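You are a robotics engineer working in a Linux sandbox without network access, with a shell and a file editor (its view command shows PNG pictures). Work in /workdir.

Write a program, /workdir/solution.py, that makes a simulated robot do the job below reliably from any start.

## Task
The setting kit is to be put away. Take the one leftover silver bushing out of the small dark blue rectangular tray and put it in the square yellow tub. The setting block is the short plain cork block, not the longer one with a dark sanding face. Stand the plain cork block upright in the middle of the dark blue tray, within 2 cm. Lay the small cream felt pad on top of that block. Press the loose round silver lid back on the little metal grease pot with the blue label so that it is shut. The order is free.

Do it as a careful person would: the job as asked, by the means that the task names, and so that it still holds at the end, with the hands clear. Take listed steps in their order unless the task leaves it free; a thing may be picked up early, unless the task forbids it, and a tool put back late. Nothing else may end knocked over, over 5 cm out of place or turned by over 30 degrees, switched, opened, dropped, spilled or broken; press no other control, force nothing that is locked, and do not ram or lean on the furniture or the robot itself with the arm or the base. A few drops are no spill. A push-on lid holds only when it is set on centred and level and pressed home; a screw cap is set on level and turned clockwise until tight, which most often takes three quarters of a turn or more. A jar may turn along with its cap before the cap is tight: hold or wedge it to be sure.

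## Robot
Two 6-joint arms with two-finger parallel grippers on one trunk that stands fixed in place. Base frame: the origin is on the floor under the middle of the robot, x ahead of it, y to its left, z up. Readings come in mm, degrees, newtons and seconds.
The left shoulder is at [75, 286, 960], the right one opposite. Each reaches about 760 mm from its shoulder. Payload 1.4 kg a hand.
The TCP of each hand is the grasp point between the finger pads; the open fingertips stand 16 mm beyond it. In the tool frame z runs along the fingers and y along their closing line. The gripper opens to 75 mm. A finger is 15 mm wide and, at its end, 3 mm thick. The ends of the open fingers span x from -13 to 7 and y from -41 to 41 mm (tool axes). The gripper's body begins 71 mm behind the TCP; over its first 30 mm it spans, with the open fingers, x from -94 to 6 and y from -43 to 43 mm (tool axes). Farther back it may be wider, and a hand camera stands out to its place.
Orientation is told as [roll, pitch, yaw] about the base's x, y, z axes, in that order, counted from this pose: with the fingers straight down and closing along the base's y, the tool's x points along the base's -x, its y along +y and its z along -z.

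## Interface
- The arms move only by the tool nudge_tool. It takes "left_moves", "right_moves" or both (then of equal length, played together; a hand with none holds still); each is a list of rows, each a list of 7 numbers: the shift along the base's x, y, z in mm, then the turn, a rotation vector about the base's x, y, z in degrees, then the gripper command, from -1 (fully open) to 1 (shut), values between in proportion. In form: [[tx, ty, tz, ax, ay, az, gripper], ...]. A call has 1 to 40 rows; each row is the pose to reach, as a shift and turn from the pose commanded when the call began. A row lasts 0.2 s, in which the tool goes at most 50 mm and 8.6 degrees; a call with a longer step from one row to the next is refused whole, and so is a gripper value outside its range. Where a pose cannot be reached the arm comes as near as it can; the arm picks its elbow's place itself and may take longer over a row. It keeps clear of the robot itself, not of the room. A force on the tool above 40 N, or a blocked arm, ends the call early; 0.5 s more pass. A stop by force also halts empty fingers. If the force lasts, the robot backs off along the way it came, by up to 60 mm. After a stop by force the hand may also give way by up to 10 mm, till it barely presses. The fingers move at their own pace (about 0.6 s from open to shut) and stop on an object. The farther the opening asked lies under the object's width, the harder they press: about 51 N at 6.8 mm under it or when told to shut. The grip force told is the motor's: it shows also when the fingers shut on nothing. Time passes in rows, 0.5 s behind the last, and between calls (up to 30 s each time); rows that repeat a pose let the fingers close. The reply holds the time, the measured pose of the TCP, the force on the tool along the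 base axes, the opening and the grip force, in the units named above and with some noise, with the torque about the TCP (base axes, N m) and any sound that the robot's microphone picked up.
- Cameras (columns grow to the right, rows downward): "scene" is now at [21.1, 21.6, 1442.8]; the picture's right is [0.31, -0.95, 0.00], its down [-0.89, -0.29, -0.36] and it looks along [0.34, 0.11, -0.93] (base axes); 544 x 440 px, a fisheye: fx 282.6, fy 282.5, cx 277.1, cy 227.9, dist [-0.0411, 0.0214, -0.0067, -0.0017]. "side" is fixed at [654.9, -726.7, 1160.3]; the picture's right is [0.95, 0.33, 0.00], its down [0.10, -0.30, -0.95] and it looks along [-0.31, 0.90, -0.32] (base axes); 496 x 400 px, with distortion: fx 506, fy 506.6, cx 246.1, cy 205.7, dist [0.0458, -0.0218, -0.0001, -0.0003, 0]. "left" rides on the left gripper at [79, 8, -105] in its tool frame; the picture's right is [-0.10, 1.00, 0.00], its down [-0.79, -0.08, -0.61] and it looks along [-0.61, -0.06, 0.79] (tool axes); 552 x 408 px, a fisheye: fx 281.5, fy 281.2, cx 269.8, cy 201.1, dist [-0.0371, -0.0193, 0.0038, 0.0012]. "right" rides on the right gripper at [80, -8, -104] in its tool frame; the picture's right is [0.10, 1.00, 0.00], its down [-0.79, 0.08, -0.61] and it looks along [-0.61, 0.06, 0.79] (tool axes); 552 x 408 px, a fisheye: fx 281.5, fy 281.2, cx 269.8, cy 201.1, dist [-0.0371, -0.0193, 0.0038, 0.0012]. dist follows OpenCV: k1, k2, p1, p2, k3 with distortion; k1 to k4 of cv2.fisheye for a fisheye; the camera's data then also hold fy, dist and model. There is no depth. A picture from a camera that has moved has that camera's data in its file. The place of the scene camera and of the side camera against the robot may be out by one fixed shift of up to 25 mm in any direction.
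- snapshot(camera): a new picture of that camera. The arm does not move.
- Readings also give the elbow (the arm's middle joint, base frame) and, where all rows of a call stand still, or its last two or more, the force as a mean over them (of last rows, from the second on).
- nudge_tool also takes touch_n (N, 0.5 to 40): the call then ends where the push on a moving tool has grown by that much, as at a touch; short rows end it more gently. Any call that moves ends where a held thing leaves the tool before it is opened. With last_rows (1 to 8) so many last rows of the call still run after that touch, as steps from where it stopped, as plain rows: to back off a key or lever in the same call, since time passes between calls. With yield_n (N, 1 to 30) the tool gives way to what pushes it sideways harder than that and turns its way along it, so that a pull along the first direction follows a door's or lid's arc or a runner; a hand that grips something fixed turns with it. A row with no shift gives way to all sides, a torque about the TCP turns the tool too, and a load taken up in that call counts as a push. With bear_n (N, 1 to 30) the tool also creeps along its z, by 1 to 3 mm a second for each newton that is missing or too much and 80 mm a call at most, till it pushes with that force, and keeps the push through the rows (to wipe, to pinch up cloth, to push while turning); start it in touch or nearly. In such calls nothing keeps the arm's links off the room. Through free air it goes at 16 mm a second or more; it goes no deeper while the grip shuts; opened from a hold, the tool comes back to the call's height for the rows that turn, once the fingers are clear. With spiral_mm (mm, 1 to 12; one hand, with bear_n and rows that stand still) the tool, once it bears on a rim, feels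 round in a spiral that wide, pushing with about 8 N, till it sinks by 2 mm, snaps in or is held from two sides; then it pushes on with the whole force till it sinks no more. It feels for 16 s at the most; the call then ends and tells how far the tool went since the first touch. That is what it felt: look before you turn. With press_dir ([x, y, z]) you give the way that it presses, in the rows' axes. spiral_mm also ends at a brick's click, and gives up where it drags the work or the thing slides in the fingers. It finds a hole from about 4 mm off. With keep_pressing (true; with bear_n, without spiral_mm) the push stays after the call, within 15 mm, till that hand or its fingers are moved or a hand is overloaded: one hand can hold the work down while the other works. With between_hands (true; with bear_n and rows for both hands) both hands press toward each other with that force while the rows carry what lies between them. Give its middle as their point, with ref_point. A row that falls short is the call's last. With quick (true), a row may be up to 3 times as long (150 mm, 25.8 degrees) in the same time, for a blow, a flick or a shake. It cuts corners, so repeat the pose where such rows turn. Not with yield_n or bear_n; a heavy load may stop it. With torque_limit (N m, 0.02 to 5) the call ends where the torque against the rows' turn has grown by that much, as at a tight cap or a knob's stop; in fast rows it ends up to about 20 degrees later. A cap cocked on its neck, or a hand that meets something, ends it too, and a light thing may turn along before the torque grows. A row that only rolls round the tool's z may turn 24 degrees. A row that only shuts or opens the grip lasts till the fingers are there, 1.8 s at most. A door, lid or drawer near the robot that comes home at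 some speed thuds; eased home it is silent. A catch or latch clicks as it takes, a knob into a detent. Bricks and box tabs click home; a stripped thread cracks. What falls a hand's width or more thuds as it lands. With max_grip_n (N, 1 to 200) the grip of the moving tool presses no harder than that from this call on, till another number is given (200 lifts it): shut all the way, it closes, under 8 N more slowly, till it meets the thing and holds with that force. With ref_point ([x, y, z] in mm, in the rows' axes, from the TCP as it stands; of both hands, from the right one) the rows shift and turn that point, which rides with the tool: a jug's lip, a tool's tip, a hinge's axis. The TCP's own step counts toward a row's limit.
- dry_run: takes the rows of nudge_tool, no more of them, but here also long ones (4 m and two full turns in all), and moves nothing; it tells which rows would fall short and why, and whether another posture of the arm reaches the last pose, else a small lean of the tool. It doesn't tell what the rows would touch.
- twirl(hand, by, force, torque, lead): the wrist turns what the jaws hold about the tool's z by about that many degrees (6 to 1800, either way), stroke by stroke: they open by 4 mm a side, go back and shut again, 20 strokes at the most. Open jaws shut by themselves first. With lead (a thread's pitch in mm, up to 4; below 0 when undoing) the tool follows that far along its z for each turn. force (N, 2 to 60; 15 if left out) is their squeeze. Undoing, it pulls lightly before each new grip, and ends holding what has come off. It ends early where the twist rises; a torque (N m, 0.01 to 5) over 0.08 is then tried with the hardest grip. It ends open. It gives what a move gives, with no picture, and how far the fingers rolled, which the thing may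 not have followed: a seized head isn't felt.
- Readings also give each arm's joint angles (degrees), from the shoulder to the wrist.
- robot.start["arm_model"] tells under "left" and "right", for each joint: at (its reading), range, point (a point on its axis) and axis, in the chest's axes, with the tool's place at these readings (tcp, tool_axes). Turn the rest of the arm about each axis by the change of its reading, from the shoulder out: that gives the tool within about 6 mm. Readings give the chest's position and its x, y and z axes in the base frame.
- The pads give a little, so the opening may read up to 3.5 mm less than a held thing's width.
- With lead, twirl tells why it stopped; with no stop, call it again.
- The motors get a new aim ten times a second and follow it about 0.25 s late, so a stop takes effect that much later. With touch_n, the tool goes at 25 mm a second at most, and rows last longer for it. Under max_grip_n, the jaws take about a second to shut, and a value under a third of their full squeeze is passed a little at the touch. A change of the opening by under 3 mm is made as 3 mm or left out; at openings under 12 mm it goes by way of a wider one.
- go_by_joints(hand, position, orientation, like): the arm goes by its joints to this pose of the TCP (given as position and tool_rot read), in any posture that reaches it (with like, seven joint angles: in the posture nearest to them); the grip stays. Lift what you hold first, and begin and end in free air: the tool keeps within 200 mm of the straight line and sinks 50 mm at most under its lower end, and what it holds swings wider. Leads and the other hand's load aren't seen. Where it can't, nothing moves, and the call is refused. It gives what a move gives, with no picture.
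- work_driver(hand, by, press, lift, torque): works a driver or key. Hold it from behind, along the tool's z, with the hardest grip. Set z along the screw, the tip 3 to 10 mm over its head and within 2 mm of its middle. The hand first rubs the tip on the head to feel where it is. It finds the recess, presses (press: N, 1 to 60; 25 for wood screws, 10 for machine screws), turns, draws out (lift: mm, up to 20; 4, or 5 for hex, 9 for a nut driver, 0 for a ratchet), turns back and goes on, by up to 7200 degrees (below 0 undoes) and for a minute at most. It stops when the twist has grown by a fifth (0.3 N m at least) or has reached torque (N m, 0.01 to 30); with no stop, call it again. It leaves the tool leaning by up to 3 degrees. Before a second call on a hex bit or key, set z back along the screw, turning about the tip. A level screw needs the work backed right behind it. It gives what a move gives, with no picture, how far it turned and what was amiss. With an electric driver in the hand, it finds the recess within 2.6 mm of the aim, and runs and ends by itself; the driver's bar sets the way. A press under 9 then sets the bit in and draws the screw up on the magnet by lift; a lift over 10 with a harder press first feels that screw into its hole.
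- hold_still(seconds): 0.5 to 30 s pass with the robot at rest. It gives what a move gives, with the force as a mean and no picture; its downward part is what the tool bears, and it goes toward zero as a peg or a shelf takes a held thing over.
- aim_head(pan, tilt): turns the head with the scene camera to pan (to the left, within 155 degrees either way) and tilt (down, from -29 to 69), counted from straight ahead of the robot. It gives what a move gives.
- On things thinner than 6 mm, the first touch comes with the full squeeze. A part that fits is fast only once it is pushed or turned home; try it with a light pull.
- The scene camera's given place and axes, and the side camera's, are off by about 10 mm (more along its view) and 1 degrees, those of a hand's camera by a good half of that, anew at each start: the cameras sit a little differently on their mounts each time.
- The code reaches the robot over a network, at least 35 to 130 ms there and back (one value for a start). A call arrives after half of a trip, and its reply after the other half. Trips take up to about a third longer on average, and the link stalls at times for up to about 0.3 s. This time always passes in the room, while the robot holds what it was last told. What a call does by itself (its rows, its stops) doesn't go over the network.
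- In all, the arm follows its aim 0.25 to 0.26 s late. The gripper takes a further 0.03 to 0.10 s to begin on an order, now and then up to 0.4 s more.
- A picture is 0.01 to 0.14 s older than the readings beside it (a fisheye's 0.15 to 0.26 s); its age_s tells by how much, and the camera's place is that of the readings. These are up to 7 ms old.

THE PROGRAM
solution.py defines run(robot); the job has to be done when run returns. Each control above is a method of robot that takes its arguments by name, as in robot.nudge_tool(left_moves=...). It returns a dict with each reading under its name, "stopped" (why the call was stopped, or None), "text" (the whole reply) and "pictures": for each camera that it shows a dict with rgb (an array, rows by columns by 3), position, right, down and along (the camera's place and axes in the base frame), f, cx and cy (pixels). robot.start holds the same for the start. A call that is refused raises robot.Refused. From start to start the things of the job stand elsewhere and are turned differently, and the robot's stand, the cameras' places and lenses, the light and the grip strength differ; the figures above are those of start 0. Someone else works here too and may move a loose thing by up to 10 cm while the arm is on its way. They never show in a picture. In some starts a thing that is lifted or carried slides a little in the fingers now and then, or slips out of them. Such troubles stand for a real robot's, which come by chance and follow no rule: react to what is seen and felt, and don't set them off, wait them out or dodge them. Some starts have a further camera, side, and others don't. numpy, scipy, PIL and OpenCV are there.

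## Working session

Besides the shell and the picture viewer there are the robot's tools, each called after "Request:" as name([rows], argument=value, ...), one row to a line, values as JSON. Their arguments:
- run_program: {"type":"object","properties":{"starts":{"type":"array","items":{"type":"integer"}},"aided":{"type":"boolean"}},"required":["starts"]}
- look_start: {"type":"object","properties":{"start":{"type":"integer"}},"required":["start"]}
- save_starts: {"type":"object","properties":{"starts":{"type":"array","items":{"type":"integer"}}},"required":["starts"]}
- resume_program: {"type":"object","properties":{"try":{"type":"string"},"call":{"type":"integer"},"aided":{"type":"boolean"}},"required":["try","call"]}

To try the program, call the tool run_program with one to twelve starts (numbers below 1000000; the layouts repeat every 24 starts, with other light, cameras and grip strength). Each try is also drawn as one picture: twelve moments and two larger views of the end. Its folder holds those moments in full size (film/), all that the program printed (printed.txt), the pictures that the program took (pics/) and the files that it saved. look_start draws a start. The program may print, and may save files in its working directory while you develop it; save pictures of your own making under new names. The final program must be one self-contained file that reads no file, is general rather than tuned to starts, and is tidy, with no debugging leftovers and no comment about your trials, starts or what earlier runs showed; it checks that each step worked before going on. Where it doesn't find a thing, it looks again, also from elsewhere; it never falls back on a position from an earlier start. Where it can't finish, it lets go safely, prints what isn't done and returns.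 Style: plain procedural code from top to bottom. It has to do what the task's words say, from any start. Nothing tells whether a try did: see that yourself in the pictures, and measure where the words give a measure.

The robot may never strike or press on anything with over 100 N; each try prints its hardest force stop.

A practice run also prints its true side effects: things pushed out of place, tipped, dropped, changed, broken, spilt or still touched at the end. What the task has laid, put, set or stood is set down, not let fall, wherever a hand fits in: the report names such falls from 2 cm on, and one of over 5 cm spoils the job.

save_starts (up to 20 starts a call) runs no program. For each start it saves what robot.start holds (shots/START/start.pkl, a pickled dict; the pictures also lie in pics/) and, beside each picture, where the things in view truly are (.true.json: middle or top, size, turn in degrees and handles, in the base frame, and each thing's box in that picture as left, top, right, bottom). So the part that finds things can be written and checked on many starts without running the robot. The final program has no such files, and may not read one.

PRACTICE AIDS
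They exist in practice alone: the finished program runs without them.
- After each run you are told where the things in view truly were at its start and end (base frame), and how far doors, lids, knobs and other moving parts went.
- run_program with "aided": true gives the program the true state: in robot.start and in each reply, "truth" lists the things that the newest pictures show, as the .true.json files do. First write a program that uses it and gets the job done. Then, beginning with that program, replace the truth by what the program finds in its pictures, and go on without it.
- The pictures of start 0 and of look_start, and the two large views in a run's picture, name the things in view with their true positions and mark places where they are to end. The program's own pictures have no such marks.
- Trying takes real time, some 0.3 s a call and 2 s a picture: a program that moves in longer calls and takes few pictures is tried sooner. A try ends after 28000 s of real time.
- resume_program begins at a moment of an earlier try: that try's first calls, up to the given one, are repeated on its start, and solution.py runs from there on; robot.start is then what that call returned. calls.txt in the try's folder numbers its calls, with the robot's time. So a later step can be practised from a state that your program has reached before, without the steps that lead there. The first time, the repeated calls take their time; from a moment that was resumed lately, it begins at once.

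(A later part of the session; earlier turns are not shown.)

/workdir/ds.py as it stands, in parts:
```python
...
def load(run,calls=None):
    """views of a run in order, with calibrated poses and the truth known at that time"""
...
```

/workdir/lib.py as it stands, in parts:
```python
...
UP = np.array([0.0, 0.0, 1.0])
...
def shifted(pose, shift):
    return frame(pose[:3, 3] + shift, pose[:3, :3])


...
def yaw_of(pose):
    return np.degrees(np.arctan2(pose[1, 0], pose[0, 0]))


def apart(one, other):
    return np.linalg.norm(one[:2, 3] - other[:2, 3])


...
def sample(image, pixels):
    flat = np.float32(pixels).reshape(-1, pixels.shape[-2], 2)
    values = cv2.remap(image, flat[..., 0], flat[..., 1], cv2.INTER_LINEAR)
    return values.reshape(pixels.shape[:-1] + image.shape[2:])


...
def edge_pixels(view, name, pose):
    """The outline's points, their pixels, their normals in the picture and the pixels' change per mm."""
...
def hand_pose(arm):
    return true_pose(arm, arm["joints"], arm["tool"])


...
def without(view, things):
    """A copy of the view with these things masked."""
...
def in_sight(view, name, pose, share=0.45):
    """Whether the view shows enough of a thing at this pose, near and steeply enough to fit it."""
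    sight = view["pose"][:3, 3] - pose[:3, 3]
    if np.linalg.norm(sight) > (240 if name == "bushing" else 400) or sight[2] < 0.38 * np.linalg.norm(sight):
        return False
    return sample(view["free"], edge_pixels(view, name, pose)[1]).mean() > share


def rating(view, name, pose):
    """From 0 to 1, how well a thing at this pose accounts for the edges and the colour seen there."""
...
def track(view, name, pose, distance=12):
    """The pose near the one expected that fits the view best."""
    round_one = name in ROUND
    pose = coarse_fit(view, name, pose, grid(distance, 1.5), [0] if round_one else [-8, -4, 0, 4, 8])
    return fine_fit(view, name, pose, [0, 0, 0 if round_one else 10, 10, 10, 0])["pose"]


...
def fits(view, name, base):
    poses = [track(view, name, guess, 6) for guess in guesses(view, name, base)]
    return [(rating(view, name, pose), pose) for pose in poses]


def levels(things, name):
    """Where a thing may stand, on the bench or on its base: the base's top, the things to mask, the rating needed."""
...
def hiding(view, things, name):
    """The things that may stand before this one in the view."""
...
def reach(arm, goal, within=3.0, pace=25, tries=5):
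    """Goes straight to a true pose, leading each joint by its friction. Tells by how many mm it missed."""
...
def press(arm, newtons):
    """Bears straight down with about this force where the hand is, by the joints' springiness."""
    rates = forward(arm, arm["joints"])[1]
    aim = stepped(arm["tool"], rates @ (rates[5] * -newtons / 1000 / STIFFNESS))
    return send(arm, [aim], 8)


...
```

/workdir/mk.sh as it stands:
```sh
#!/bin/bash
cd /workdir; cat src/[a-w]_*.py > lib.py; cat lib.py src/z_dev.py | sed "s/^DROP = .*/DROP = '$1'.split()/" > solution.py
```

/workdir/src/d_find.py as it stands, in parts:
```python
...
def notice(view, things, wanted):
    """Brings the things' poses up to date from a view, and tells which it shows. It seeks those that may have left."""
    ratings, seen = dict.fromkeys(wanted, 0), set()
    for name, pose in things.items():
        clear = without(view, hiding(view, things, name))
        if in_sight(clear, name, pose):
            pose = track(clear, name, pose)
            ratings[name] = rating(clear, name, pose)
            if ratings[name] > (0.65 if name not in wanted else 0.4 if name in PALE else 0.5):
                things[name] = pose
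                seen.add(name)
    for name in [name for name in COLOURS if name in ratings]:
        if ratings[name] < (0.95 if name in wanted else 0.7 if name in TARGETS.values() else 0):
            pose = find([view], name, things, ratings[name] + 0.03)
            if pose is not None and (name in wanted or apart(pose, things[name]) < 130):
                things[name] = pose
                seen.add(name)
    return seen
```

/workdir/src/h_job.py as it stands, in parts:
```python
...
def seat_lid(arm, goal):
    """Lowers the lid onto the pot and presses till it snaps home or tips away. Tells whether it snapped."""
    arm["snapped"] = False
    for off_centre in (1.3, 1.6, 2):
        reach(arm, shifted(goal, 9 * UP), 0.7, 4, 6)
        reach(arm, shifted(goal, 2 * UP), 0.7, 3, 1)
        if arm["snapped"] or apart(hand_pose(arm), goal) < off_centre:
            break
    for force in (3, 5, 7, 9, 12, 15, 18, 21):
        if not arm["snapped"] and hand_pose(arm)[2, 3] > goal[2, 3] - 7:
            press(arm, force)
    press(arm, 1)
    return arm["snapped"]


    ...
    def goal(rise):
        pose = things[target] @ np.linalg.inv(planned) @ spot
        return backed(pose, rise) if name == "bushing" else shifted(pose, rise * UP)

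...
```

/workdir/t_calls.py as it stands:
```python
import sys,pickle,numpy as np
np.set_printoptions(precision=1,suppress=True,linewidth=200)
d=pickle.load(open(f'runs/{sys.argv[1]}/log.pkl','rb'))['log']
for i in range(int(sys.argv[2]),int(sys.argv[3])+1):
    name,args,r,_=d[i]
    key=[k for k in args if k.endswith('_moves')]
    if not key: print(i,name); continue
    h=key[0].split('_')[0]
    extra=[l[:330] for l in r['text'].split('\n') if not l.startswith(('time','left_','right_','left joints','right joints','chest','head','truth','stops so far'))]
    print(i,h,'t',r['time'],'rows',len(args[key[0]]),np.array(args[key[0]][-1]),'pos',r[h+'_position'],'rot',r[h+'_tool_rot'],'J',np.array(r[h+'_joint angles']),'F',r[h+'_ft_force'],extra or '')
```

Request:
run_program(starts=[60,58,67,68,69,70,71,72,73], aided=true)

```text
start 60: the program ran to its end; ended at 332 s after 153 calls; force stops 0; side effects: none; picture: runs/021_start60/film.png
truly, at the start (base frame, mm): tuner bushing middle [488.0, 22.0, 775.0], turned 105.0 degrees; parts tub middle [640.0, -116.0, 795.0], turned 164.0 degrees; plain cork block middle [421.0, -203.0, 782.0], turned 150.0 degrees; bit tray middle [483.0, 34.0, 769.0], turned 43.0 degrees; felt pad middle [505.0, -130.0, 762.0], turned -45.0 degrees; grease pot middle [363.0, 128.0, 776.0], turned 32.0 degrees; lid middle [470.0, 230.0, 765.0], turned -90.0 degrees
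truly, at the end (base frame, mm): tuner bushing middle [643.0, -124.0, 769.0], turned 164.0 degrees; parts tub middle [635.0, -118.0, 795.0], turned 165.0 degrees; plain cork block middle [483.0, 35.0, 790.0], turned 134.0 degrees; bit tray middle [483.0, 34.0, 769.0], turned 43.0 degrees; felt pad middle [479.0, 32.0, 815.0], turned 50.0 degrees; grease pot middle [363.0, 126.0, 776.0], turned 32.0 degrees; lid middle [363.0, 126.0, 792.0], turned -106.0 degrees; guitar pick middle [631.0, 308.0, 761.0], turned 60.0 degrees; cross screwdriver middle [650.0, -560.0, 775.0], turned -82.0 degrees; sanding block middle [670.0, -330.0, 773.0], turned -20.0 degrees
truly, parts that move: amp tone knob turns from 0 (shut) to 300 (open) degrees: 150 at the start, 150 to 150 on the way, 150 at the end; amp volume knob turns from 0 (shut) to 300 (open) degrees: 0 at the start, 0 to 0 on the way, 0 at the end
heard snap 52; round bushing True 58; round pad True 125; take failed pad 125; calls 154 pictures 38 cpu 32 MB 312 snap 1

start 58: the program ran to its end; ended at 329 s after 152 calls; force stops 0; side effects: none; picture: runs/021_start58/film.png
truly, at the start (base frame, mm): tuner bushing middle [299.0, -43.0, 775.0], turned 76.0 degrees; parts tub middle [571.0, -137.0, 795.0], turned 88.0 degrees; plain cork block middle [298.0, -129.0, 782.0], turned -159.0 degrees; bit tray middle [300.0, -30.0, 769.0], turned 14.0 degrees; felt pad middle [466.0, -216.0, 762.0], turned 77.0 degrees; grease pot middle [363.0, 52.0, 776.0], turned -154.0 degrees; lid middle [420.0, 180.0, 765.0], turned -90.0 degrees
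truly, at the end (base frame, mm): tuner bushing middle [573.0, -138.0, 771.0], turned -30.0 degrees; parts tub middle [571.0, -137.0, 795.0], turned 88.0 degrees; plain cork block middle [301.0, -29.0, 790.0], turned -85.0 degrees; bit tray middle [300.0, -30.0, 769.0], turned 14.0 degrees; felt pad middle [300.0, -29.0, 815.0], turned 12.0 degrees; grease pot middle [363.0, 52.0, 776.0], turned -154.0 degrees; guitar pick middle [583.0, 384.0, 761.0], turned -40.0 degrees; guitar pick middle [598.0, 441.0, 761.0], turned -90.0 degrees; guitar pick middle [581.0, 258.0, 761.0], turned 60.0 degrees; sanding block middle [620.0, -380.0, 773.0], turned -20.0 degrees; guitar pick middle [609.0, 328.0, 761.0], turned 10.0 degrees; lid middle [363.0, 52.0, 792.0], turned -124.0 degrees; cross screwdriver middle [600.0, -610.0, 775.0], turned -82.0 degrees; guitar jack plug middle [680.0, 378.0, 767.0], turned 177.0 degrees
truly, parts that move: amp gain knob turns from 0 (shut) to 300 (open) degrees: 90 at the start, 90 to 90 on the way, 90 at the end; amp tone knob turns from 0 (shut) to 300 (open) degrees: 150 at the start, 150 to 150 on the way, 150 at the end
heard snap 60; round bushing True 67; calls 153 pictures 35 cpu 28 MB 310 snap 1

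start 67: the program ran to its end; ended at 330 s after 159 calls; force stops 0; side effects: none; picture: runs/021_start67/film.png
truly, at the start (base frame, mm): tuner bushing middle [400.0, -72.0, 775.0], turned -41.0 degrees; parts tub middle [596.0, -259.0, 795.0], turned -74.0 degrees; plain cork block middle [329.0, -159.0, 782.0], turned -21.0 degrees; bit tray middle [411.0, -78.0, 769.0], turned -103.0 degrees; felt pad middle [476.0, -247.0, 762.0], turned -52.0 degrees; grease pot middle [459.0, 26.0, 776.0], turned 162.0 degrees; lid middle [470.0, 180.0, 765.0], turned -90.0 degrees
truly, at the end (base frame, mm): tuner bushing middle [597.0, -259.0, 771.0], turned -12.0 degrees; parts tub middle [596.0, -259.0, 795.0], turned -74.0 degrees; plain cork block middle [413.0, -80.0, 790.0], turned -18.0 degrees; bit tray middle [411.0, -78.0, 769.0], turned -103.0 degrees; felt pad middle [412.0, -79.0, 815.0], turned 71.0 degrees; grease pot middle [458.0, 26.0, 776.0], turned 162.0 degrees; guitar pick middle [631.0, 258.0, 761.0], turned 60.0 degrees; guitar pick middle [659.0, 328.0, 761.0], turned 10.0 degrees; sanding block middle [670.0, -380.0, 773.0], turned -20.0 degrees; lid middle [458.0, 26.0, 792.0], turned -107.0 degrees
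heard snap 72; calls 160 pictures 34 cpu 26 MB 313 snap 1

start 68: the program ran to its end; ended at 348 s after 162 calls; force stops 0; side effects: none; picture: runs/021_start68/film.png
truly, at the start (base frame, mm): tuner bushing middle [523.0, -86.0, 775.0], turned 76.0 degrees; parts tub middle [564.0, -222.0, 795.0], turned 39.0 degrees; plain cork block middle [366.0, -293.0, 782.0], turned -119.0 degrees; bit tray middle [524.0, -73.0, 769.0], turned 14.0 degrees; felt pad middle [541.0, -348.0, 762.0], turned 46.0 degrees; grease pot middle [486.0, 76.0, 776.0], turned -7.0 degrees; lid middle [470.0, 130.0, 765.0], turned -90.0 degrees; guitar pick middle [633.0, 334.0, 761.0], turned -40.0 degrees; guitar pick middle [631.0, 208.0, 761.0], turned 60.0 degrees; guitar pick middle [659.0, 278.0, 761.0], turned 10.0 degrees; guitar pick middle [648.0, 391.0, 761.0], turned -90.0 degrees
truly, at the end (base frame, mm): tuner bushing middle [569.0, -218.0, 769.0], turned -58.0 degrees; parts tub middle [564.0, -222.0, 795.0], turned 39.0 degrees; plain cork block middle [521.0, -72.0, 790.0], turned -76.0 degrees; bit tray middle [524.0, -73.0, 769.0], turned 14.0 degrees; felt pad middle [520.0, -70.0, 815.0], turned 64.0 degrees; grease pot middle [485.0, 77.0, 776.0], turned -6.0 degrees; guitar pick middle [633.0, 334.0, 761.0], turned -40.0 degrees; lid middle [485.0, 77.0, 792.0], turned -75.0 degrees; sanding block middle [670.0, -430.0, 773.0], turned -20.0 degrees; guitar pick middle [659.0, 278.0, 761.0], turned 10.0 degrees; guitar pick middle [631.0, 208.0, 761.0], turned 60.0 degrees
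truly, parts that move: guitar bass knob turns from 0 (shut) to 300 (open) degrees: 300 at the start, 300 to 300 on the way, 300 at the end
heard snap 69; round bushing True 76; take failed pad 134; put failed pad 151; calls 163 pictures 38 cpu 33 MB 310 snap 1

start 69: the program ran to its end; ended at 371 s after 187 calls; force stops 0; side effects: none; picture: runs/021_start69/film.png
truly, at the start (base frame, mm): tuner bushing middle [363.0, -52.0, 775.0], turned -13.0 degrees; parts tub middle [612.0, -176.0, 795.0], turned -12.0 degrees; plain cork block middle [475.0, -248.0, 782.0], turned -58.0 degrees; bit tray middle [376.0, -53.0, 769.0], turned -75.0 degrees; felt pad middle [451.0, -164.0, 762.0], turned -83.0 degrees; grease pot middle [465.0, 124.0, 776.0], turned 157.0 degrees; lid middle [470.0, 180.0, 765.0], turned -90.0 degrees; guitar pick middle [631.0, 258.0, 761.0], turned 60.0 degrees; guitar pick middle [633.0, 384.0, 761.0], turned -40.0 degrees; guitar pick middle [659.0, 328.0, 761.0], turned 10.0 degrees
truly, at the end (base frame, mm): tuner bushing middle [613.0, -177.0, 771.0], turned -36.0 degrees; parts tub middle [612.0, -176.0, 795.0], turned -12.0 degrees; plain cork block middle [375.0, -53.0, 790.0], turned 7.0 degrees; bit tray middle [376.0, -53.0, 769.0], turned -75.0 degrees; felt pad middle [376.0, -53.0, 815.0], turned -77.0 degrees; grease pot middle [463.0, 126.0, 776.0], turned 158.0 degrees; lid middle [463.0, 126.0, 792.0], turned -104.0 degrees; guitar pick middle [633.0, 384.0, 761.0], turned -40.0 degrees; guitar pick middle [648.0, 441.0, 761.0], turned -90.0 degrees; guitar pick middle [631.0, 258.0, 761.0], turned 60.0 degrees; sanding block middle [670.0, -380.0, 773.0], turned -20.0 degrees
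lower failed lid 65; round lid True 78; heard snap 107; round bushing True 114; calls 188 pictures 41 cpu 30 MB 312 snap 1

start 70: the program ran to its end; ended at 326 s after 162 calls; force stops 0; side effects: none; picture: runs/021_start70/film.png
truly, at the start (base frame, mm): tuner bushing middle [411.0, -52.0, 775.0], turned 153.0 degrees; parts tub middle [657.0, -210.0, 795.0], turned 179.0 degrees; plain cork block middle [539.0, -364.0, 782.0], turned -168.0 degrees; bit tray middle [399.0, -48.0, 769.0], turned 91.0 degrees; felt pad middle [497.0, -243.0, 762.0], turned -169.0 degrees; grease pot middle [509.0, 52.0, 776.0], turned 133.0 degrees; lid middle [470.0, 130.0, 765.0], turned -90.0 degrees
truly, at the end (base frame, mm): tuner bushing middle [671.0, -212.0, 771.0], turned 120.0 degrees; parts tub middle [656.0, -211.0, 795.0], turned 178.0 degrees; plain cork block middle [398.0, -48.0, 790.0], turned -180.0 degrees; bit tray middle [399.0, -48.0, 769.0], turned 91.0 degrees; felt pad middle [397.0, -48.0, 815.0], turned -81.0 degrees; grease pot middle [509.0, 52.0, 776.0], turned 133.0 degrees; guitar pick middle [633.0, 334.0, 761.0], turned -40.0 degrees; guitar pick middle [648.0, 391.0, 761.0], turned -90.0 degrees; sanding block middle [670.0, -430.0, 773.0], turned -20.0 degrees; guitar pick middle [631.0, 208.0, 761.0], turned 60.0 degrees; guitar pick middle [659.0, 278.0, 761.0], turned 10.0 degrees; lid middle [509.0, 52.0, 792.0], turned -106.0 degrees
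truly, parts that move: guitar bass knob turns from 0 (shut) to 300 (open) degrees: 300 at the start, 300 to 300 on the way, 300 at the end; amp power switch turns from -24 (shut) to 24 (open) degrees: -24 at the start, -24 to -24 on the way, -24 at the end; amp tone knob turns from 0 (shut) to 300 (open) degrees: 150 at the start, 150 to 150 on the way, 150 at the end
heard snap 60; put failed pad 132; heard thud 132; round pad True 136; calls 163 pictures 39 cpu 29 MB 309 snap 1

start 71: the program ran to its end; ended at 280 s after 141 calls; force stops 0; side effects: none; picture: runs/021_start71/film.png
truly, at the start (base frame, mm): tuner bushing middle [296.0, -52.0, 775.0], turned -112.0 degrees; parts tub middle [600.0, -256.0, 795.0], turned -174.0 degrees; plain cork block middle [409.0, -76.0, 782.0], turned -86.0 degrees; bit tray middle [293.0, -64.0, 769.0], turned -174.0 degrees; felt pad middle [450.0, -241.0, 762.0], turned -66.0 degrees; grease pot middle [297.0, 138.0, 776.0], turned -127.0 degrees; lid middle [420.0, 180.0, 765.0], turned -90.0 degrees
truly, at the end (base frame, mm): tuner bushing middle [601.0, -255.0, 771.0], turned 159.0 degrees; parts tub middle [600.0, -256.0, 795.0], turned -174.0 degrees; plain cork block middle [293.0, -63.0, 790.0], turned -87.0 degrees; bit tray middle [293.0, -64.0, 769.0], turned -174.0 degrees; felt pad middle [287.0, -62.0, 815.0], turned 8.0 degrees; grease pot middle [297.0, 138.0, 776.0], turned -127.0 degrees; lid middle [297.0, 138.0, 792.0], turned -106.0 degrees; guitar pick middle [583.0, 384.0, 761.0], turned -40.0 degrees; guitar pick middle [598.0, 441.0, 761.0], turned -90.0 degrees; guitar pick middle [581.0, 258.0, 761.0], turned 60.0 degrees; sanding block middle [620.0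, -380.0, 773.0], turned -20.0 degrees; guitar pick middle [609.0, 328.0, 761.0], turned 10.0 degrees; cross screwdriver middle [600.0, -610.0, 775.0], turned -82.0 degrees; guitar jack plug middle [680.0, 378.0, 767.0], turned 177.0 degrees
heard snap 58; round bushing True 65; calls 142 pictures 35 cpu 26 MB 312 snap 1

start 72: the program ran to its end; ended at 295 s after 141 calls; force stops 0; side effects: none; picture: runs/021_start72/film.png
truly, at the start (base frame, mm): tuner bushing middle [498.0, -19.0, 775.0], turned 31.0 degrees; parts tub middle [641.0, -211.0, 795.0], turned 121.0 degrees; plain cork block middle [469.0, -215.0, 782.0], turned -32.0 degrees; bit tray middle [508.0, -11.0, 769.0], turned -31.0 degrees; felt pad middle [420.0, -91.0, 762.0], turned -6.0 degrees; grease pot middle [420.0, 121.0, 776.0], turned 113.0 degrees; lid middle [470.0, 230.0, 765.0], turned -90.0 degrees
truly, at the end (base frame, mm): tuner bushing middle [652.0, -193.0, 769.0], turned 10.0 degrees; parts tub middle [641.0, -211.0, 795.0], turned 121.0 degrees; plain cork block middle [508.0, -11.0, 790.0], turned 59.0 degrees; bit tray middle [508.0, -11.0, 769.0], turned -31.0 degrees; felt pad middle [513.0, -11.0, 815.0], turned -23.0 degrees; grease pot middle [420.0, 121.0, 776.0], turned 113.0 degrees; lid middle [420.0, 121.0, 792.0], turned -106.0 degrees; guitar pick middle [633.0, 434.0, 761.0], turned -40.0 degrees; guitar pick middle [631.0, 308.0, 761.0], turned 60.0 degrees; guitar pick middle [648.0, 491.0, 761.0], turned -90.0 degrees; guitar pick middle [659.0, 378.0, 761.0], turned 10.0 degrees; cross screwdriver middle [650.0, -560.0, 775.0], turned -82.0 degrees; sanding block middle [670.0, -330.0, 773.0], turned -20.0 degrees
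truly, parts that move: amp power switch turns from -24 (shut) to 24 (open) degrees: -24 at the start, -24 to -24 on the way, -24 at the end
heard snap 57; round bushing True 64; calls 142 pictures 35 cpu 27 MB 310 snap 1

start 73: the program ran to its end; ended at 342 s after 159 calls; force stops 0; side effects: none; picture: runs/021_start73/film.png
truly, at the start (base frame, mm): tuner bushing middle [373.0, -116.0, 775.0], turned 6.0 degrees; parts tub middle [591.0, -209.0, 795.0], turned 146.0 degrees; plain cork block middle [391.0, -210.0, 782.0], turned -130.0 degrees; bit tray middle [385.0, -112.0, 769.0], turned -56.0 degrees; felt pad middle [433.0, -307.0, 762.0], turned 104.0 degrees; grease pot middle [488.0, 90.0, 776.0], turned -68.0 degrees; lid middle [420.0, 130.0, 765.0], turned -90.0 degrees; guitar pick middle [583.0, 334.0, 761.0], turned -40.0 degrees; guitar pick middle [581.0, 208.0, 761.0], turned 60.0 degrees; guitar pick middle [609.0, 278.0, 761.0], turned 10.0 degrees; guitar pick middle [598.0, 391.0, 761.0], turned -90.0 degrees; sanding block middle [620.0, -430.0, 773.0], turned -20.0 degrees
truly, at the end (base frame, mm): tuner bushing middle [593.0, -212.0, 771.0], turned -63.0 degrees; parts tub middle [591.0, -209.0, 795.0], turned 146.0 degrees; plain cork block middle [381.0, -112.0, 790.0], turned -145.0 degrees; bit tray middle [385.0, -112.0, 769.0], turned -56.0 degrees; felt pad middle [378.0, -109.0, 815.0], turned -49.0 degrees; grease pot middle [486.0, 90.0, 776.0], turned -67.0 degrees; guitar pick middle [583.0, 334.0, 761.0], turned -40.0 degrees; guitar pick middle [598.0, 391.0, 761.0], turned -90.0 degrees; sanding block middle [620.0, -430.0, 773.0], turned -20.0 degrees; guitar pick middle [609.0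, 278.0, 761.0], turned 10.0 degrees; guitar pick middle [581.0, 208.0, 761.0], turned 60.0 degrees; lid middle [486.0, 90.0, 792.0], turned -87.0 degrees; cross screwdriver middle [600.0, -660.0, 775.0], turned -82.0 degrees
truly, parts that move: guitar bass knob turns from 0 (shut) to 300 (open) degrees: 300 at the start, 300 to 300 on the way, 300 at the end; amp tone knob turns from 0 (shut) to 300 (open) degrees: 150 at the start, 150 to 150 on the way, 150 at the end
heard snap 63; round pad True 123; take failed pad 123; put failed pad 145; put failed pad 149; calls 160 pictures 40 cpu 31 MB 311 snap 1
```

```bash
cd /workdir; f(){ awk -v a=$2 -v b=$3 '$1>=a && $1<=b' runs/$1/trace.txt | cut -c1-170 | grep -v "reach (10,)"; echo; }; f 021_start69 40 66; f 021_start70 120 162; f 021_start73 138 152;  f 021_start68 146 153
```

```text
  42    load [ 0.  -1.6 -0.  -2.6 -0.1  3. ] support 0.92 shown 0.78 miss 0.28
  42    look ('pot',) ['pad', 'pot', 'tray'] {'pad': array([0.6, 3. , 0. ])}
  43    reach (2, 12) [462. 127. 823.] calls 1 err [ 0.  -0.1  0.2  0.4 -0.4  1.4] F [1.6 0.7 0.9] w 37.0 
  44    load [ 0.  -2.   0.  -2.8 -0.1  3.1] support 0.92 shown 0.79 miss 0.24
  44    look ('pot',) ['pad', 'pot', 'tray'] 
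  47    reach (0.7, 4, 6) [463. 127. 817.] calls 3 err [ 0.   0.2 -0.1  0.4  0.3  0.4] F [-2.   1.3 -0.2] w 37.0 
  48    reach (0.7, 3, 1) [463. 127. 810.] calls 1 err [-0.1 -0.1 -0.1  1.4 -1.3  1.7] F [-0.6  0.4  3.2] w 37.0 
  54    reach (0.7, 4, 6) [463. 127. 817.] calls 6 err [ 0.   0.1  0.1 -0.8  0.3 -0. ] F [-3.1  1.5 -1. ] w 37.0 
  55    reach (0.7, 3, 1) [463. 127. 810.] calls 1 err [-0.1  0.1  0.   0.1  0.   1.3] F [-1.1  0.4  1.3] w 37.0 
  56    press 3 err [ 0.   0.1 -0.  -0.2 -0.3  1.3] F [-1.4  0.8  2.3] 
  57    press 5 err [ 0.1  0.2 -0.  -0.3 -0.2  0.9] F [ 0.3 -0.5  3.4] 
  58    press 7 err [ 0.1  0.2 -0.  -0.6 -0.3  0.7] F [ 1.4 -0.4  7.7] 
  59    press 9 err [ 0.1  0.3  0.  -0.7  0.   0.3] F [-3.5  1.2  8.1] 
  60    press 12 err [ 0.2  0.6 -0.1 -1.2 -0.6 -0.4] F [ 0.1  0.1 11.5] 
  61    press 15 err [ 0.4  1.  -0.1 -1.1 -0.3 -1. ] F [-0.7  0.9 15.4] 
  62    press 18 err [ 0.7  1.7 -0.1 -0.5 -0.8 -3.5] F [ 2.7 -0.9 17.3] 
  63    press 21 err [ 1.1  2.4 -0.1 -0.2 -1.  -5.7] F [ 0.5 -0.1 21.1] 
  64    press 1 err [ 1.   2.1 -0.1  0.6 -1.4 -2.3] F [0.1 0.2 2.3] 
  65    reach (8, 15, 3) [463. 125. 872.] calls 1 err [ 0.2  0.7 -0.   0.3  0.5 -3.4] F [ 0.4  0.6 -2.3] w 37.0 

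 120    reach (2,) [ 494. -241.  790.] calls 2 err [-0.1  0.2  0.  -0.6  0.3 -0.2] F [-0.1 -0.5 -1.4] w 58.0 
 121    look ('pad',) ['pad'] 
 122    reach (2, 8) [ 493. -241.  785.] calls 1 err [ 0.1 -0.1  0.1  0.3  0.4  1.6] F [1.5 0.  2.1] w 58.0 
 124    reach (1.0, 6, 4) [ 493. -241.  780.] calls 2 err [ 0.2 -0.2 -0.1  0.1 -0.1 -0.2] F [-2.4 -0.4  1.1] w 58.0 
 125    reach (1.0, 6, 1) [ 493. -241.  776.] calls 1 err [ 0.1 -0.5  0.   2.   1.3  1.6] F [-3.7 -1.1  2.5] w 58.0 
 126    press 5 err [ 0.1 -0.4  0.   1.9  1.2  1.1] F [2.  0.2 4.6] 
 127    press 1.5 err [-0.  -0.4 -0.1  2.  -0.   1.6] F [0.  0.1 0.5] 
 128    grip 0 w 34.8 err [-0.2 -0.4 -0.   2.1 -0.3  1.4] 
 129    look () ['pad'] 
 130    reach (8, 12) [ 495. -241.  807.] calls 1 err [-0.   0.5  0.1 -1.9  0.6 -3.2] F [-0.4  0.4 -2. ] w 34.8 
 130 PUT pad
 132    grip 61 w 61.6 err [0.1 0.  0.  0.8 1.1 0. ] ['heard: thud']
 133    reach (8, 15, 3) [ 494. -240.  890.] calls 1 err [ 0.   0.   0.1 -0.1  0.5 -1.1] F [ 0.4  0.1 -2.2] w 61.6 
 133 ROUND pad [ 494.  -240.   864.7]
 135    look ('pad',) ['lid', 'pad', 'sanding block', 'tray', 'tub'] 
 135 TAKE pad right
 137    reach (4.0,) [ 497. -241.  837.] calls 1 err [-0.1  0.5  0.2 -2.1  0.2 -3.2] F [-2.   0.1  1.6] w 57.6 
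 138    look ('pad',) ['pad', 'sanding block', 'tub'] 
 139    reach (2,) [ 497. -241.  790.] calls 1 err [-0.1 -0.3  0.   0.2 -0.   1.2] F [0.3 0.2 1.8] w 57.6 
 140    look ('pad',) ['pad'] 
 141    reach (2, 8) [ 497. -241.  785.] calls 1 err [-0.   0.  -0.   0.  -0.1 -0.8] F [-1.9  0.3  1.5] w 57.6 
 142    reach (1.0, 6, 4) [ 497. -241.  780.] calls 1 err [ 0.  -0.1 -0.  -0.5 -0.  -0.2] F [ 0.5 -0.9  2.3] w 57.6 
 143    reach (1.0, 6, 1) [ 497. -241.  776.] calls 1 err [-0.   0.3 -0.1 -1.3 -0.3  1.8] F [-5.9 -0.2  2.1] w 57.6 
 144    press 5 err [-0.   0.3 -0.  -1.5 -0.   1.4] F [ 2.1 -0.8  4.8] 
 145    press 1.5 err [-0.1  0.3  0.2 -1.5  0.7  1.8] F [2.  1.  2.1] 
 146    grip 0 w 34.8 err [-0.2  0.4  0.  -2.3 -0.4  1.8] 
 147    look () ['pad'] 
 148    reach (8, 12) [ 494. -241.  807.] calls 1 err [-0.   0.5 -0.  -0.6 -0.4 -2.9] F [ 0.6  0.5 -2.5] w 34.8 
 148 PUT pad
 151    reach (4.0,) [397. -51. 890.] calls 1 err [-0.2  0.1  0.2 -0.5 -0.1 -1.6] F [ 1.9  2.  -0.6] w 34.8 
 152    load [-0.  -1.4 -0.2 -2.8 -0.6  3.1] support 0.87 shown 0.71 miss 0.33
 152    look ('block',) ['block', 'lid', 'tray'] 
 154    reach (2, 12) [397. -52. 845.] calls 2 err [-0.  -0.1  0.   0.2 -0.2 -0.9] F [ 0.8 -0.8 -0.5] w 34.8 
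 155    load [ 0.  -1.7 -0.2 -2.6 -0.6  3.3] support 0.87 shown 0.72 miss 0.38
 155    look ('block',) ['block', 'lid', 'tray'] 
 156    reach (1.0, 6, 1) [398. -52. 829.] calls 1 err [-0.1 -0.  -0.1 -0.7  0.3  0.9] F [-1.3  0.2  2.5] w 34.8 
 157    press 5 err [-0.1  0.1 -0.1 -1.3  0.8  0.5] F [-0.6 -0.9  4.1] 
 158    press 1.5 err [-0.1 -0.   0.  -1.2  1.2  1. ] F [2.  0.9 2.8] 
 159    grip 61 w 60.6 err [-0.2  0.1 -0.  -2.1  0.2  0. ] 
 160    reach (8, 15, 3) [396. -51. 890.] calls 1 err [-0.2  0.4 -0.   0.6 -0.2 -2.8] F [ 0.  -0.3 -1.4] w 60.6 
 161    look ('pad',) ['lid', 'pad', 'tray'] 
 161 LEFT pad True

 138    look () ['pad'] 
 139    reach (8, 12) [ 378. -354.  807.] calls 1 err [-0.1  0.2  0.  -0.   1.  -0.9] F [ 0.  -0.8 -3.2] w 34.8 
 139 PUT pad
 142    load [-0.1 -2.6  0.1 -5.8  0.4  4.7] support 0.98 shown 0.68 miss 0.25
 142    look ('block',) ['block', 'tray'] {'tray': array([ 2.3, -1.4,  0. ])}
 143    reach (2, 12) [ 382. -110.  845.] calls 1 err [-0.3 -0.   0.2  0.1  0.3 -0.4] F [ 1.1 -1.2  1. ] w 34.8 
 144    load [-0.  -0.7  0.  -3.7 -0.2  1.6] support 0.96 shown 0.63 miss 0.30
 144    look ('block',) ['block', 'tray'] {'block': array([-15.1,  23.5,  -0. ])}
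 144 PUT pad
 147    reach (4.0,) [366. -89. 890.] calls 1 err [-0.1 -0.1  0.1  0.6  0.1 -1.1] F [ 2.  -0.5 -1.7] w 34.8 
 148    load [-0.  -1.8  0.1 -6.3  0.2  5. ] support 0.89 shown 0.67 miss 0.26
 148    look ('block',) ['block', 'tray', 'tub'] {'block': array([ 14.5, -24. ,   0. ])}
 148 PUT pad
 150    load [-0.  -1.7  0.1 -7.9 -0.1  5. ] support 0.97 shown 0.67 miss 0.27
 150    look ('block',) ['block', 'lid', 'tray'] 
 151    reach (2, 12) [ 384. -114.  845.] calls 1 err [ 0.2  0.1 -0.1  0.6 -0.1 -1.5] F [-1.1  0.3  1.4] w 34.5 
 152    load [-0.  -1.   0.  -7.9 -0.2  4.7] support 0.92 shown 0.66 miss 0.27
 152    look ('block',) ['lid', 'tray'] 

 146    look () ['pad'] 
 147    reach (8, 12) [ 471. -300.  808.] calls 1 err [ 0.   0.1  0.  -0.2  0.3 -1.8] F [-0.4 -0.1 -3. ] w 34.9 
 147 PUT pad
 150    load [-0.1 -1.7  0.1 -0.6 -0.5  0.5] support 0.96 shown 0.66 miss 0.35
 150    look ('block',) ['block', 'lid', 'tray', 'tub'] {'block': array([-0.4, -3.6, -0. ])}
 150 PUT pad
 152    load [-0.  -1.8  0.1 -1.1 -0.4  0.9] support 0.93 shown 0.66 miss 0.40
 152    look ('block',) ['block', 'lid', 'tray'] 
```

```bash
cd /workdir; cat t_view.py; python3 - <<'E'
import pickle
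for run,a,b in (('021_start69',44,65),('019_start58',45,62)):
    d=pickle.load(open(f'/workdir/runs/{run}/log.pkl','rb'))['log']
    for i in range(a,b):
        T={t['name']:t for t in d[i][2].get('truth') or []}
        if 'lid' in T and 'grease pot' in T: print(i,T['lid']['centre'],T['lid']['foot_top_z'],T['grease pot']['centre'],end=' | ' if i%2 else '\n')
    print()
E
```

```text
import sys,lib
from ds import *
ims=[]
for a in sys.argv[1:]:
    run,c,*w=a.split(':');v=load(run,[int(c)])[0];things=dict(v['things'])
    u=without(v,{v['load']:v['pose']@np.linalg.inv(v['mount'])@v['held']}) if v['load'] else v
    seen=notice(u,things,w);im=bright(v['rgb'])
    for n in things: draw(im,v,n,things[n],(0,255,0) if n in seen else (0,0,255))
    print(a,v['hand'],{n:(things[n][:3,3].round().tolist(),round(float(rating(without(u,hiding(u,things,n)),n,things[n])),2)) for n in seen})
    ims.append(label(im,a))
mont(ims,2)
44 [466.0, 123.0, 810.0] [806.0, 815.0] [465.0, 124.0, 776.0]
45 [464.0, 124.0, 802.0] [797.0, 807.0] [465.0, 124.0, 776.0] | 46 [463.0, 125.0, 801.0] [796.0, 806.0] [465.0, 124.0, 776.0]
47 [465.0, 124.0, 804.0] [799.0, 808.0] [465.0, 124.0, 776.0] | 48 [466.0, 123.0, 798.0] [793.0, 803.0] [465.0, 124.0, 776.0]
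49 [460.0, 126.0, 798.0] [792.0, 803.0] [461.0, 125.0, 777.0] | 50 [465.0, 123.0, 803.0] [798.0, 808.0] [461.0, 125.0, 776.0]
51 [465.0, 124.0, 804.0] [799.0, 809.0] [461.0, 125.0, 776.0] | 52 [466.0, 123.0, 803.0] [798.0, 808.0] [461.0, 125.0, 776.0]
53 [464.0, 124.0, 803.0] [798.0, 808.0] [461.0, 125.0, 776.0] | 54 [464.0, 124.0, 803.0] [798.0, 808.0] [461.0, 125.0, 776.0]
55 [464.0, 123.0, 798.0] [793.0, 803.0] [461.0, 125.0, 776.0] | 56 [465.0, 123.0, 798.0] [793.0, 803.0] [461.0, 125.0, 776.0]
57 [464.0, 123.0, 798.0] [793.0, 802.0] [461.0, 125.0, 776.0] | 58 [464.0, 123.0, 798.0] [793.0, 802.0] [461.0, 125.0, 776.0]
59 [464.0, 123.0, 798.0] [793.0, 802.0] [461.0, 125.0, 776.0] | 60 [464.0, 124.0, 797.0] [792.0, 802.0] [461.0, 125.0, 776.0]
61 [464.0, 124.0, 797.0] [792.0, 802.0] [461.0, 125.0, 776.0] | 62 [465.0, 123.0, 796.0] [787.0, 804.0] [461.0, 125.0, 776.0]
63 [465.0, 123.0, 794.0] [783.0, 806.0] [461.0, 125.0, 776.0] | 64 [465.0, 123.0, 795.0] [783.0, 807.0] [461.0, 125.0, 776.0]

45 [361.0, 55.0, 808.0] [803.0, 813.0] [363.0, 52.0, 776.0] | 46 [362.0, 54.0, 803.0] [798.0, 808.0] [363.0, 52.0, 776.0]
47 [363.0, 53.0, 802.0] [797.0, 807.0] [363.0, 52.0, 776.0] | 48 [363.0, 53.0, 802.0] [797.0, 807.0] [363.0, 52.0, 776.0]
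49 [363.0, 53.0, 802.0] [797.0, 807.0] [363.0, 52.0, 776.0] | 50 [361.0, 54.0, 802.0] [797.0, 807.0] [363.0, 52.0, 776.0]
51 [361.0, 54.0, 802.0] [797.0, 807.0] [363.0, 52.0, 776.0] | 52 [360.0, 55.0, 798.0] [793.0, 803.0] [363.0, 52.0, 777.0]
53 [360.0, 55.0, 798.0] [793.0, 803.0] [363.0, 52.0, 777.0] | 54 [360.0, 55.0, 798.0] [793.0, 803.0] [363.0, 52.0, 777.0]
55 [360.0, 55.0, 798.0] [793.0, 803.0] [363.0, 52.0, 776.0] | 56 [360.0, 55.0, 798.0] [793.0, 803.0] [363.0, 52.0, 776.0]
57 [361.0, 55.0, 798.0] [793.0, 802.0] [363.0, 52.0, 776.0] | 58 [361.0, 55.0, 797.0] [792.0, 802.0] [364.0, 51.0, 776.0]
59 [361.0, 55.0, 796.0] [790.0, 803.0] [364.0, 51.0, 776.0] | 60 [361.0, 55.0, 794.0] [783.0, 805.0] [364.0, 51.0, 776.0]
61 [361.0, 55.0, 795.0] [784.0, 806.0] [364.0, 51.0, 776.0] | 
```

```bash
cd /workdir; python3 - <<'E'
s=open('src/h_job.py').read()
old=s[s.index("    for off_centre in"):s.index("    press(arm, 1)\n")]
new='''    reach(arm, shifted(goal, 9 * UP), 0.7, 4, 6)
    reach(arm, shifted(goal, 2 * UP), 0.7, 3, 1)
    centred = apart(hand_pose(arm), goal) < 2.5
    for force in (3, 5, 7, 9, 12, 15, 18, 21):
        if centred and not arm["snapped"] and hand_pose(arm)[2, 3] > goal[2, 3] - 7:
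            press(arm, force)
'''
s=s.replace(old,new)
open('src/h_job.py','w').write(s)
E
./mk.sh; OMP_NUM_THREADS=1 python3 t_view.py 021_start73:142:block 021_start73:144:block 021_start73:148:block 021_start73:152:block
```

```text
021_start73:142:block right {'tray': ([387.0, -111.0, 760.0], 1.0), 'block': ([382.0, -112.0, 768.0], 0.98)}
021_start73:144:block right {'tray': ([387.0, -111.0, 760.0], 1.0), 'block': ([382.0, -111.0, 768.0], 0.98)}
021_start73:148:block right {'tray': ([386.0, -112.0, 760.0], 1.0), 'tub': ([593.0, -210.0, 760.0], 0.84), 'block': ([382.0, -112.0, 768.0], 0.9)}
021_start73:152:block right {'tray': ([386.0, -111.0, 760.0], 1.0), 'lid': ([488.0, 89.0, 789.0], 0.98)}
```

View /tmp/m.png

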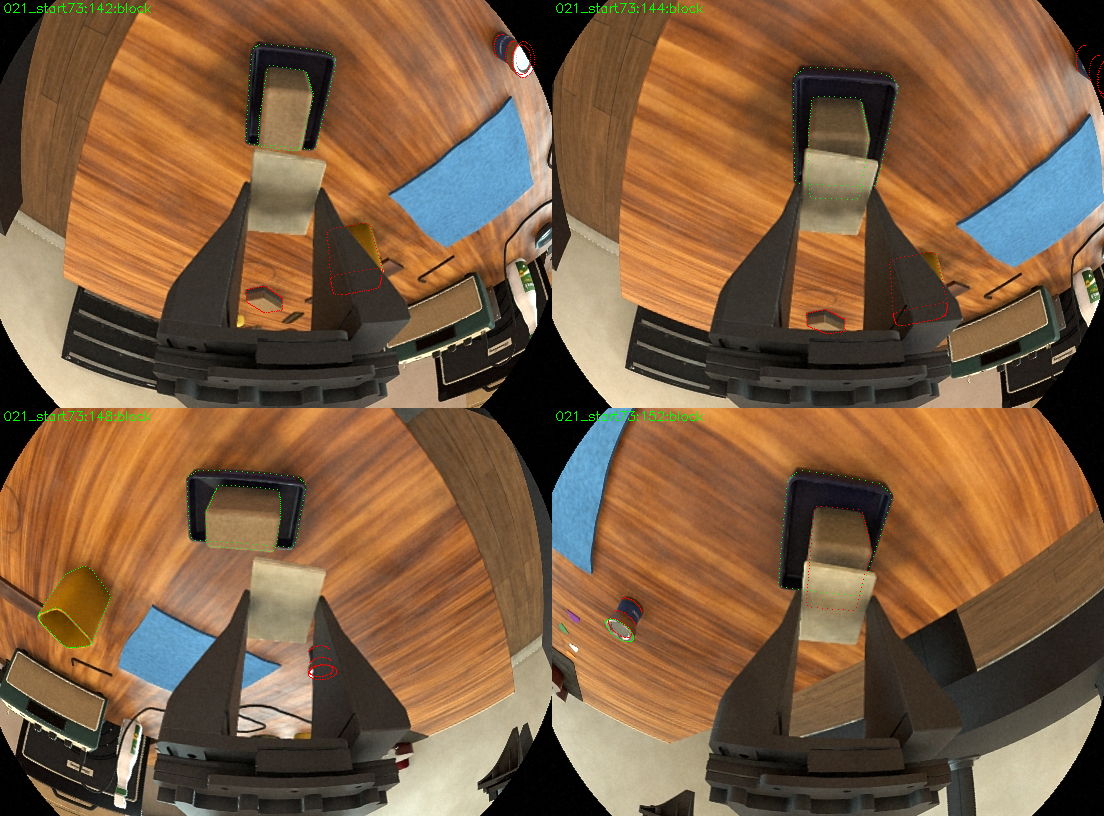

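```bash
cd /workdir; cat > /tmp/t73.py <<'E'
import sys; sys.path.insert(0,'/workdir')
import lib
from ds import *
for run,c in (('021_start73',144),('021_start73',152)):
    v=load(run,[c])[0]; things=dict(v['things'])
    u=without(v,{v['load']:v['pose']@np.linalg.inv(v['mount'])@v['held']})
    clear=without(u,hiding(u,things,'block'))
    print(c,'share',sample(clear['free'],edge_pixels(clear,'block',things['block'])[1]).mean(),'rating',rating(clear,'block',things['block']), rating(clear,'block',track(clear,'block',things['block'])))
    for base,masks,sure in levels(things,'block'):
        w=without(u,masks); print(sure,[(round(float(s),2),(p[:3,3]-things['block'][:3,3]).round(),round(yaw_of(p)-yaw_of(things['block'])),in_sight(w,'block',p,.7)) for s,p in fits(w,'block',base)])
E
OMP_NUM_THREADS=1 python3 /tmp/t73.py; awk '$1>=146 && $1<=150' runs/021_start68/trace.txt | cut -c1-150
```

```text
144 share 0.45833334 rating 0.8489969372749329 0.9842879176139832
0.67 [(0.22, array([-143., -208.,   -8.]), -39, np.True_), (0.18, array([-143.,  -31.,   -8.]), -35, np.True_), (0.16, array([-144.,  -37.,   -8.]), -32, np.True_), (0.13, array([-143.,   -3.,   -8.]), -25, np.False_)]
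0.6 [(0.77, array([-15.,  23.,  -0.]), -86, np.True_)]
152 share 0.44444445 rating 1.0 0.9914817810058594
0.67 [(0.22, array([-108.,  -57.,   -8.]), -50, np.True_), (0.05, array([-102.,   78.,   -8.]), -40, np.False_), (0.12, array([-99., -74.,  -8.]), -41, np.True_), (0.1, array([-105., -128.,   -8.]), -46, np.True_)]
0.6 [(0.78, array([ 23., -21.,  -0.]), -92, np.True_)]
 146    look () ['pad'] 
 147    reach (8, 12) [ 471. -300.  808.] calls 1 err [ 0.   0.1  0.  -0.2  0.3 -1.8] F [-0.4 -0.1 -3. ] w 34.9 
 147 PUT pad
 148    reach (10,) [ 471. -299.  883.] calls 1 err [-0.1  0.1 -0.   0.8 -0.1 -1.9] F [-0.1  0.9 -1.7] w 34.9 
 150    load [-0.1 -1.7  0.1 -0.6 -0.5  0.5] support 0.96 shown 0.66 miss 0.35
 150    look ('block',) ['block', 'lid', 'tray', 'tub'] {'block': array([-0.4, -3.6, -0. ])}
 150 PUT pad
```

```bash
cd /workdir; python3 - <<'E'
s=open('src/d_find.py').read()
s=s.replace('''        if in_sight(clear, name, pose):
            pose = track(clear, name, pose)
            ratings[name] = rating(clear, name, pose)
            if ratings[name] > (0.65''','''        shows = in_sight(clear, name, pose)
        if shows or name in wanted:
            pose = track(clear, name, pose)
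            ratings[name] = rating(clear, name, pose)
            if shows and ratings[name] > (0.65''')
open('src/d_find.py','w').write(s)
E
./mk.sh; awk '$1>=78 && $1<=92' runs/021_start60/trace.txt | cut -c1-170 | grep -v "reach (10,)"; python3 t_calls.py 021_start70 131 131 | cut -c1-400
```

```text
  78    reach (4.0,) [ 625. -104.  883.] calls 1 err [ 0.   0.3  0.1 -0.1 -0.4 -2.7] F [8.1 4.5 0.4] w 6.2 
  79    load [ 0.  -7.6 -0.  -4.8  0.2  3.7] support 0.70 shown 0.35 miss 0.34
  79    look ('tub',) ['tub'] {'tub': array([2.6, 1.6, 0. ])}
  80    reach (2, 12) [ 634. -104.  858.] calls 1 err [-0.  -0.   0.  -0.1 -0.3  1. ] F [-8.1 -2.7 -0.6] w 6.2 
  81    load [-0.  -6.1  0.  -0.6 -0.3 -2.2] support 0.84 shown 0.37 miss 0.27
  81    look ('tub',) ['tub'] 
  82    reach (3, 8, 3) [ 642. -106.  823.] calls 1 err [-0.   0.  -0.1  0.  -0.9 -0.9] F [1.6 0.  1.9] w 6.2 
  85    reach (3, 8, 3) [ 645. -107.  808.] calls 3 err [-0.1  0.6  0.1 -2.5 -2.  -5.4] F [ 5.   2.8 -1.7] w 6.2 
  86    grip 14 w 14.4 err [-0.2  0.7 -0.  -3.2 -2.3 -3.4] 
  87    reach (8, 15, 3) [ 628. -105.  870.] calls 1 err [-0.2  1.   0.4 -1.9 -1.3 -4.5] F [ 0.  -0.6 -1.5] w 14.4 
  87 LEFT bushing True
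  87 TAKE block right
  90    reach (4.0,) [ 420. -200.  859.] calls 1 err [-0.1  0.4  0.   0.5  0.5 -0.4] F [-1.1  0.9  2. ] w 53.4 
  91    look ('block',) ['block', 'pad', 'tub'] {'tub': array([-5. , -2.5,  0. ])}
  92    reach (2,) [ 421. -199.  831.] calls 1 err [-0.4  0.1  0.3 -0.1  0.6 -1.4] F [ 0.2 -0.6  2.2] w 53.4 
131 right t 266.9 rows 8 [-0.7 -0.1 60.7 -0.   0.2  0.   1. ] pos [496.5, -240.7, 865.1] rot [0.8, -11.5, 7.2] J [ 7.4 39.9  0.  76.1 52.6 89.2  0.2] F [0.1, 1.2, -1.8] 
```

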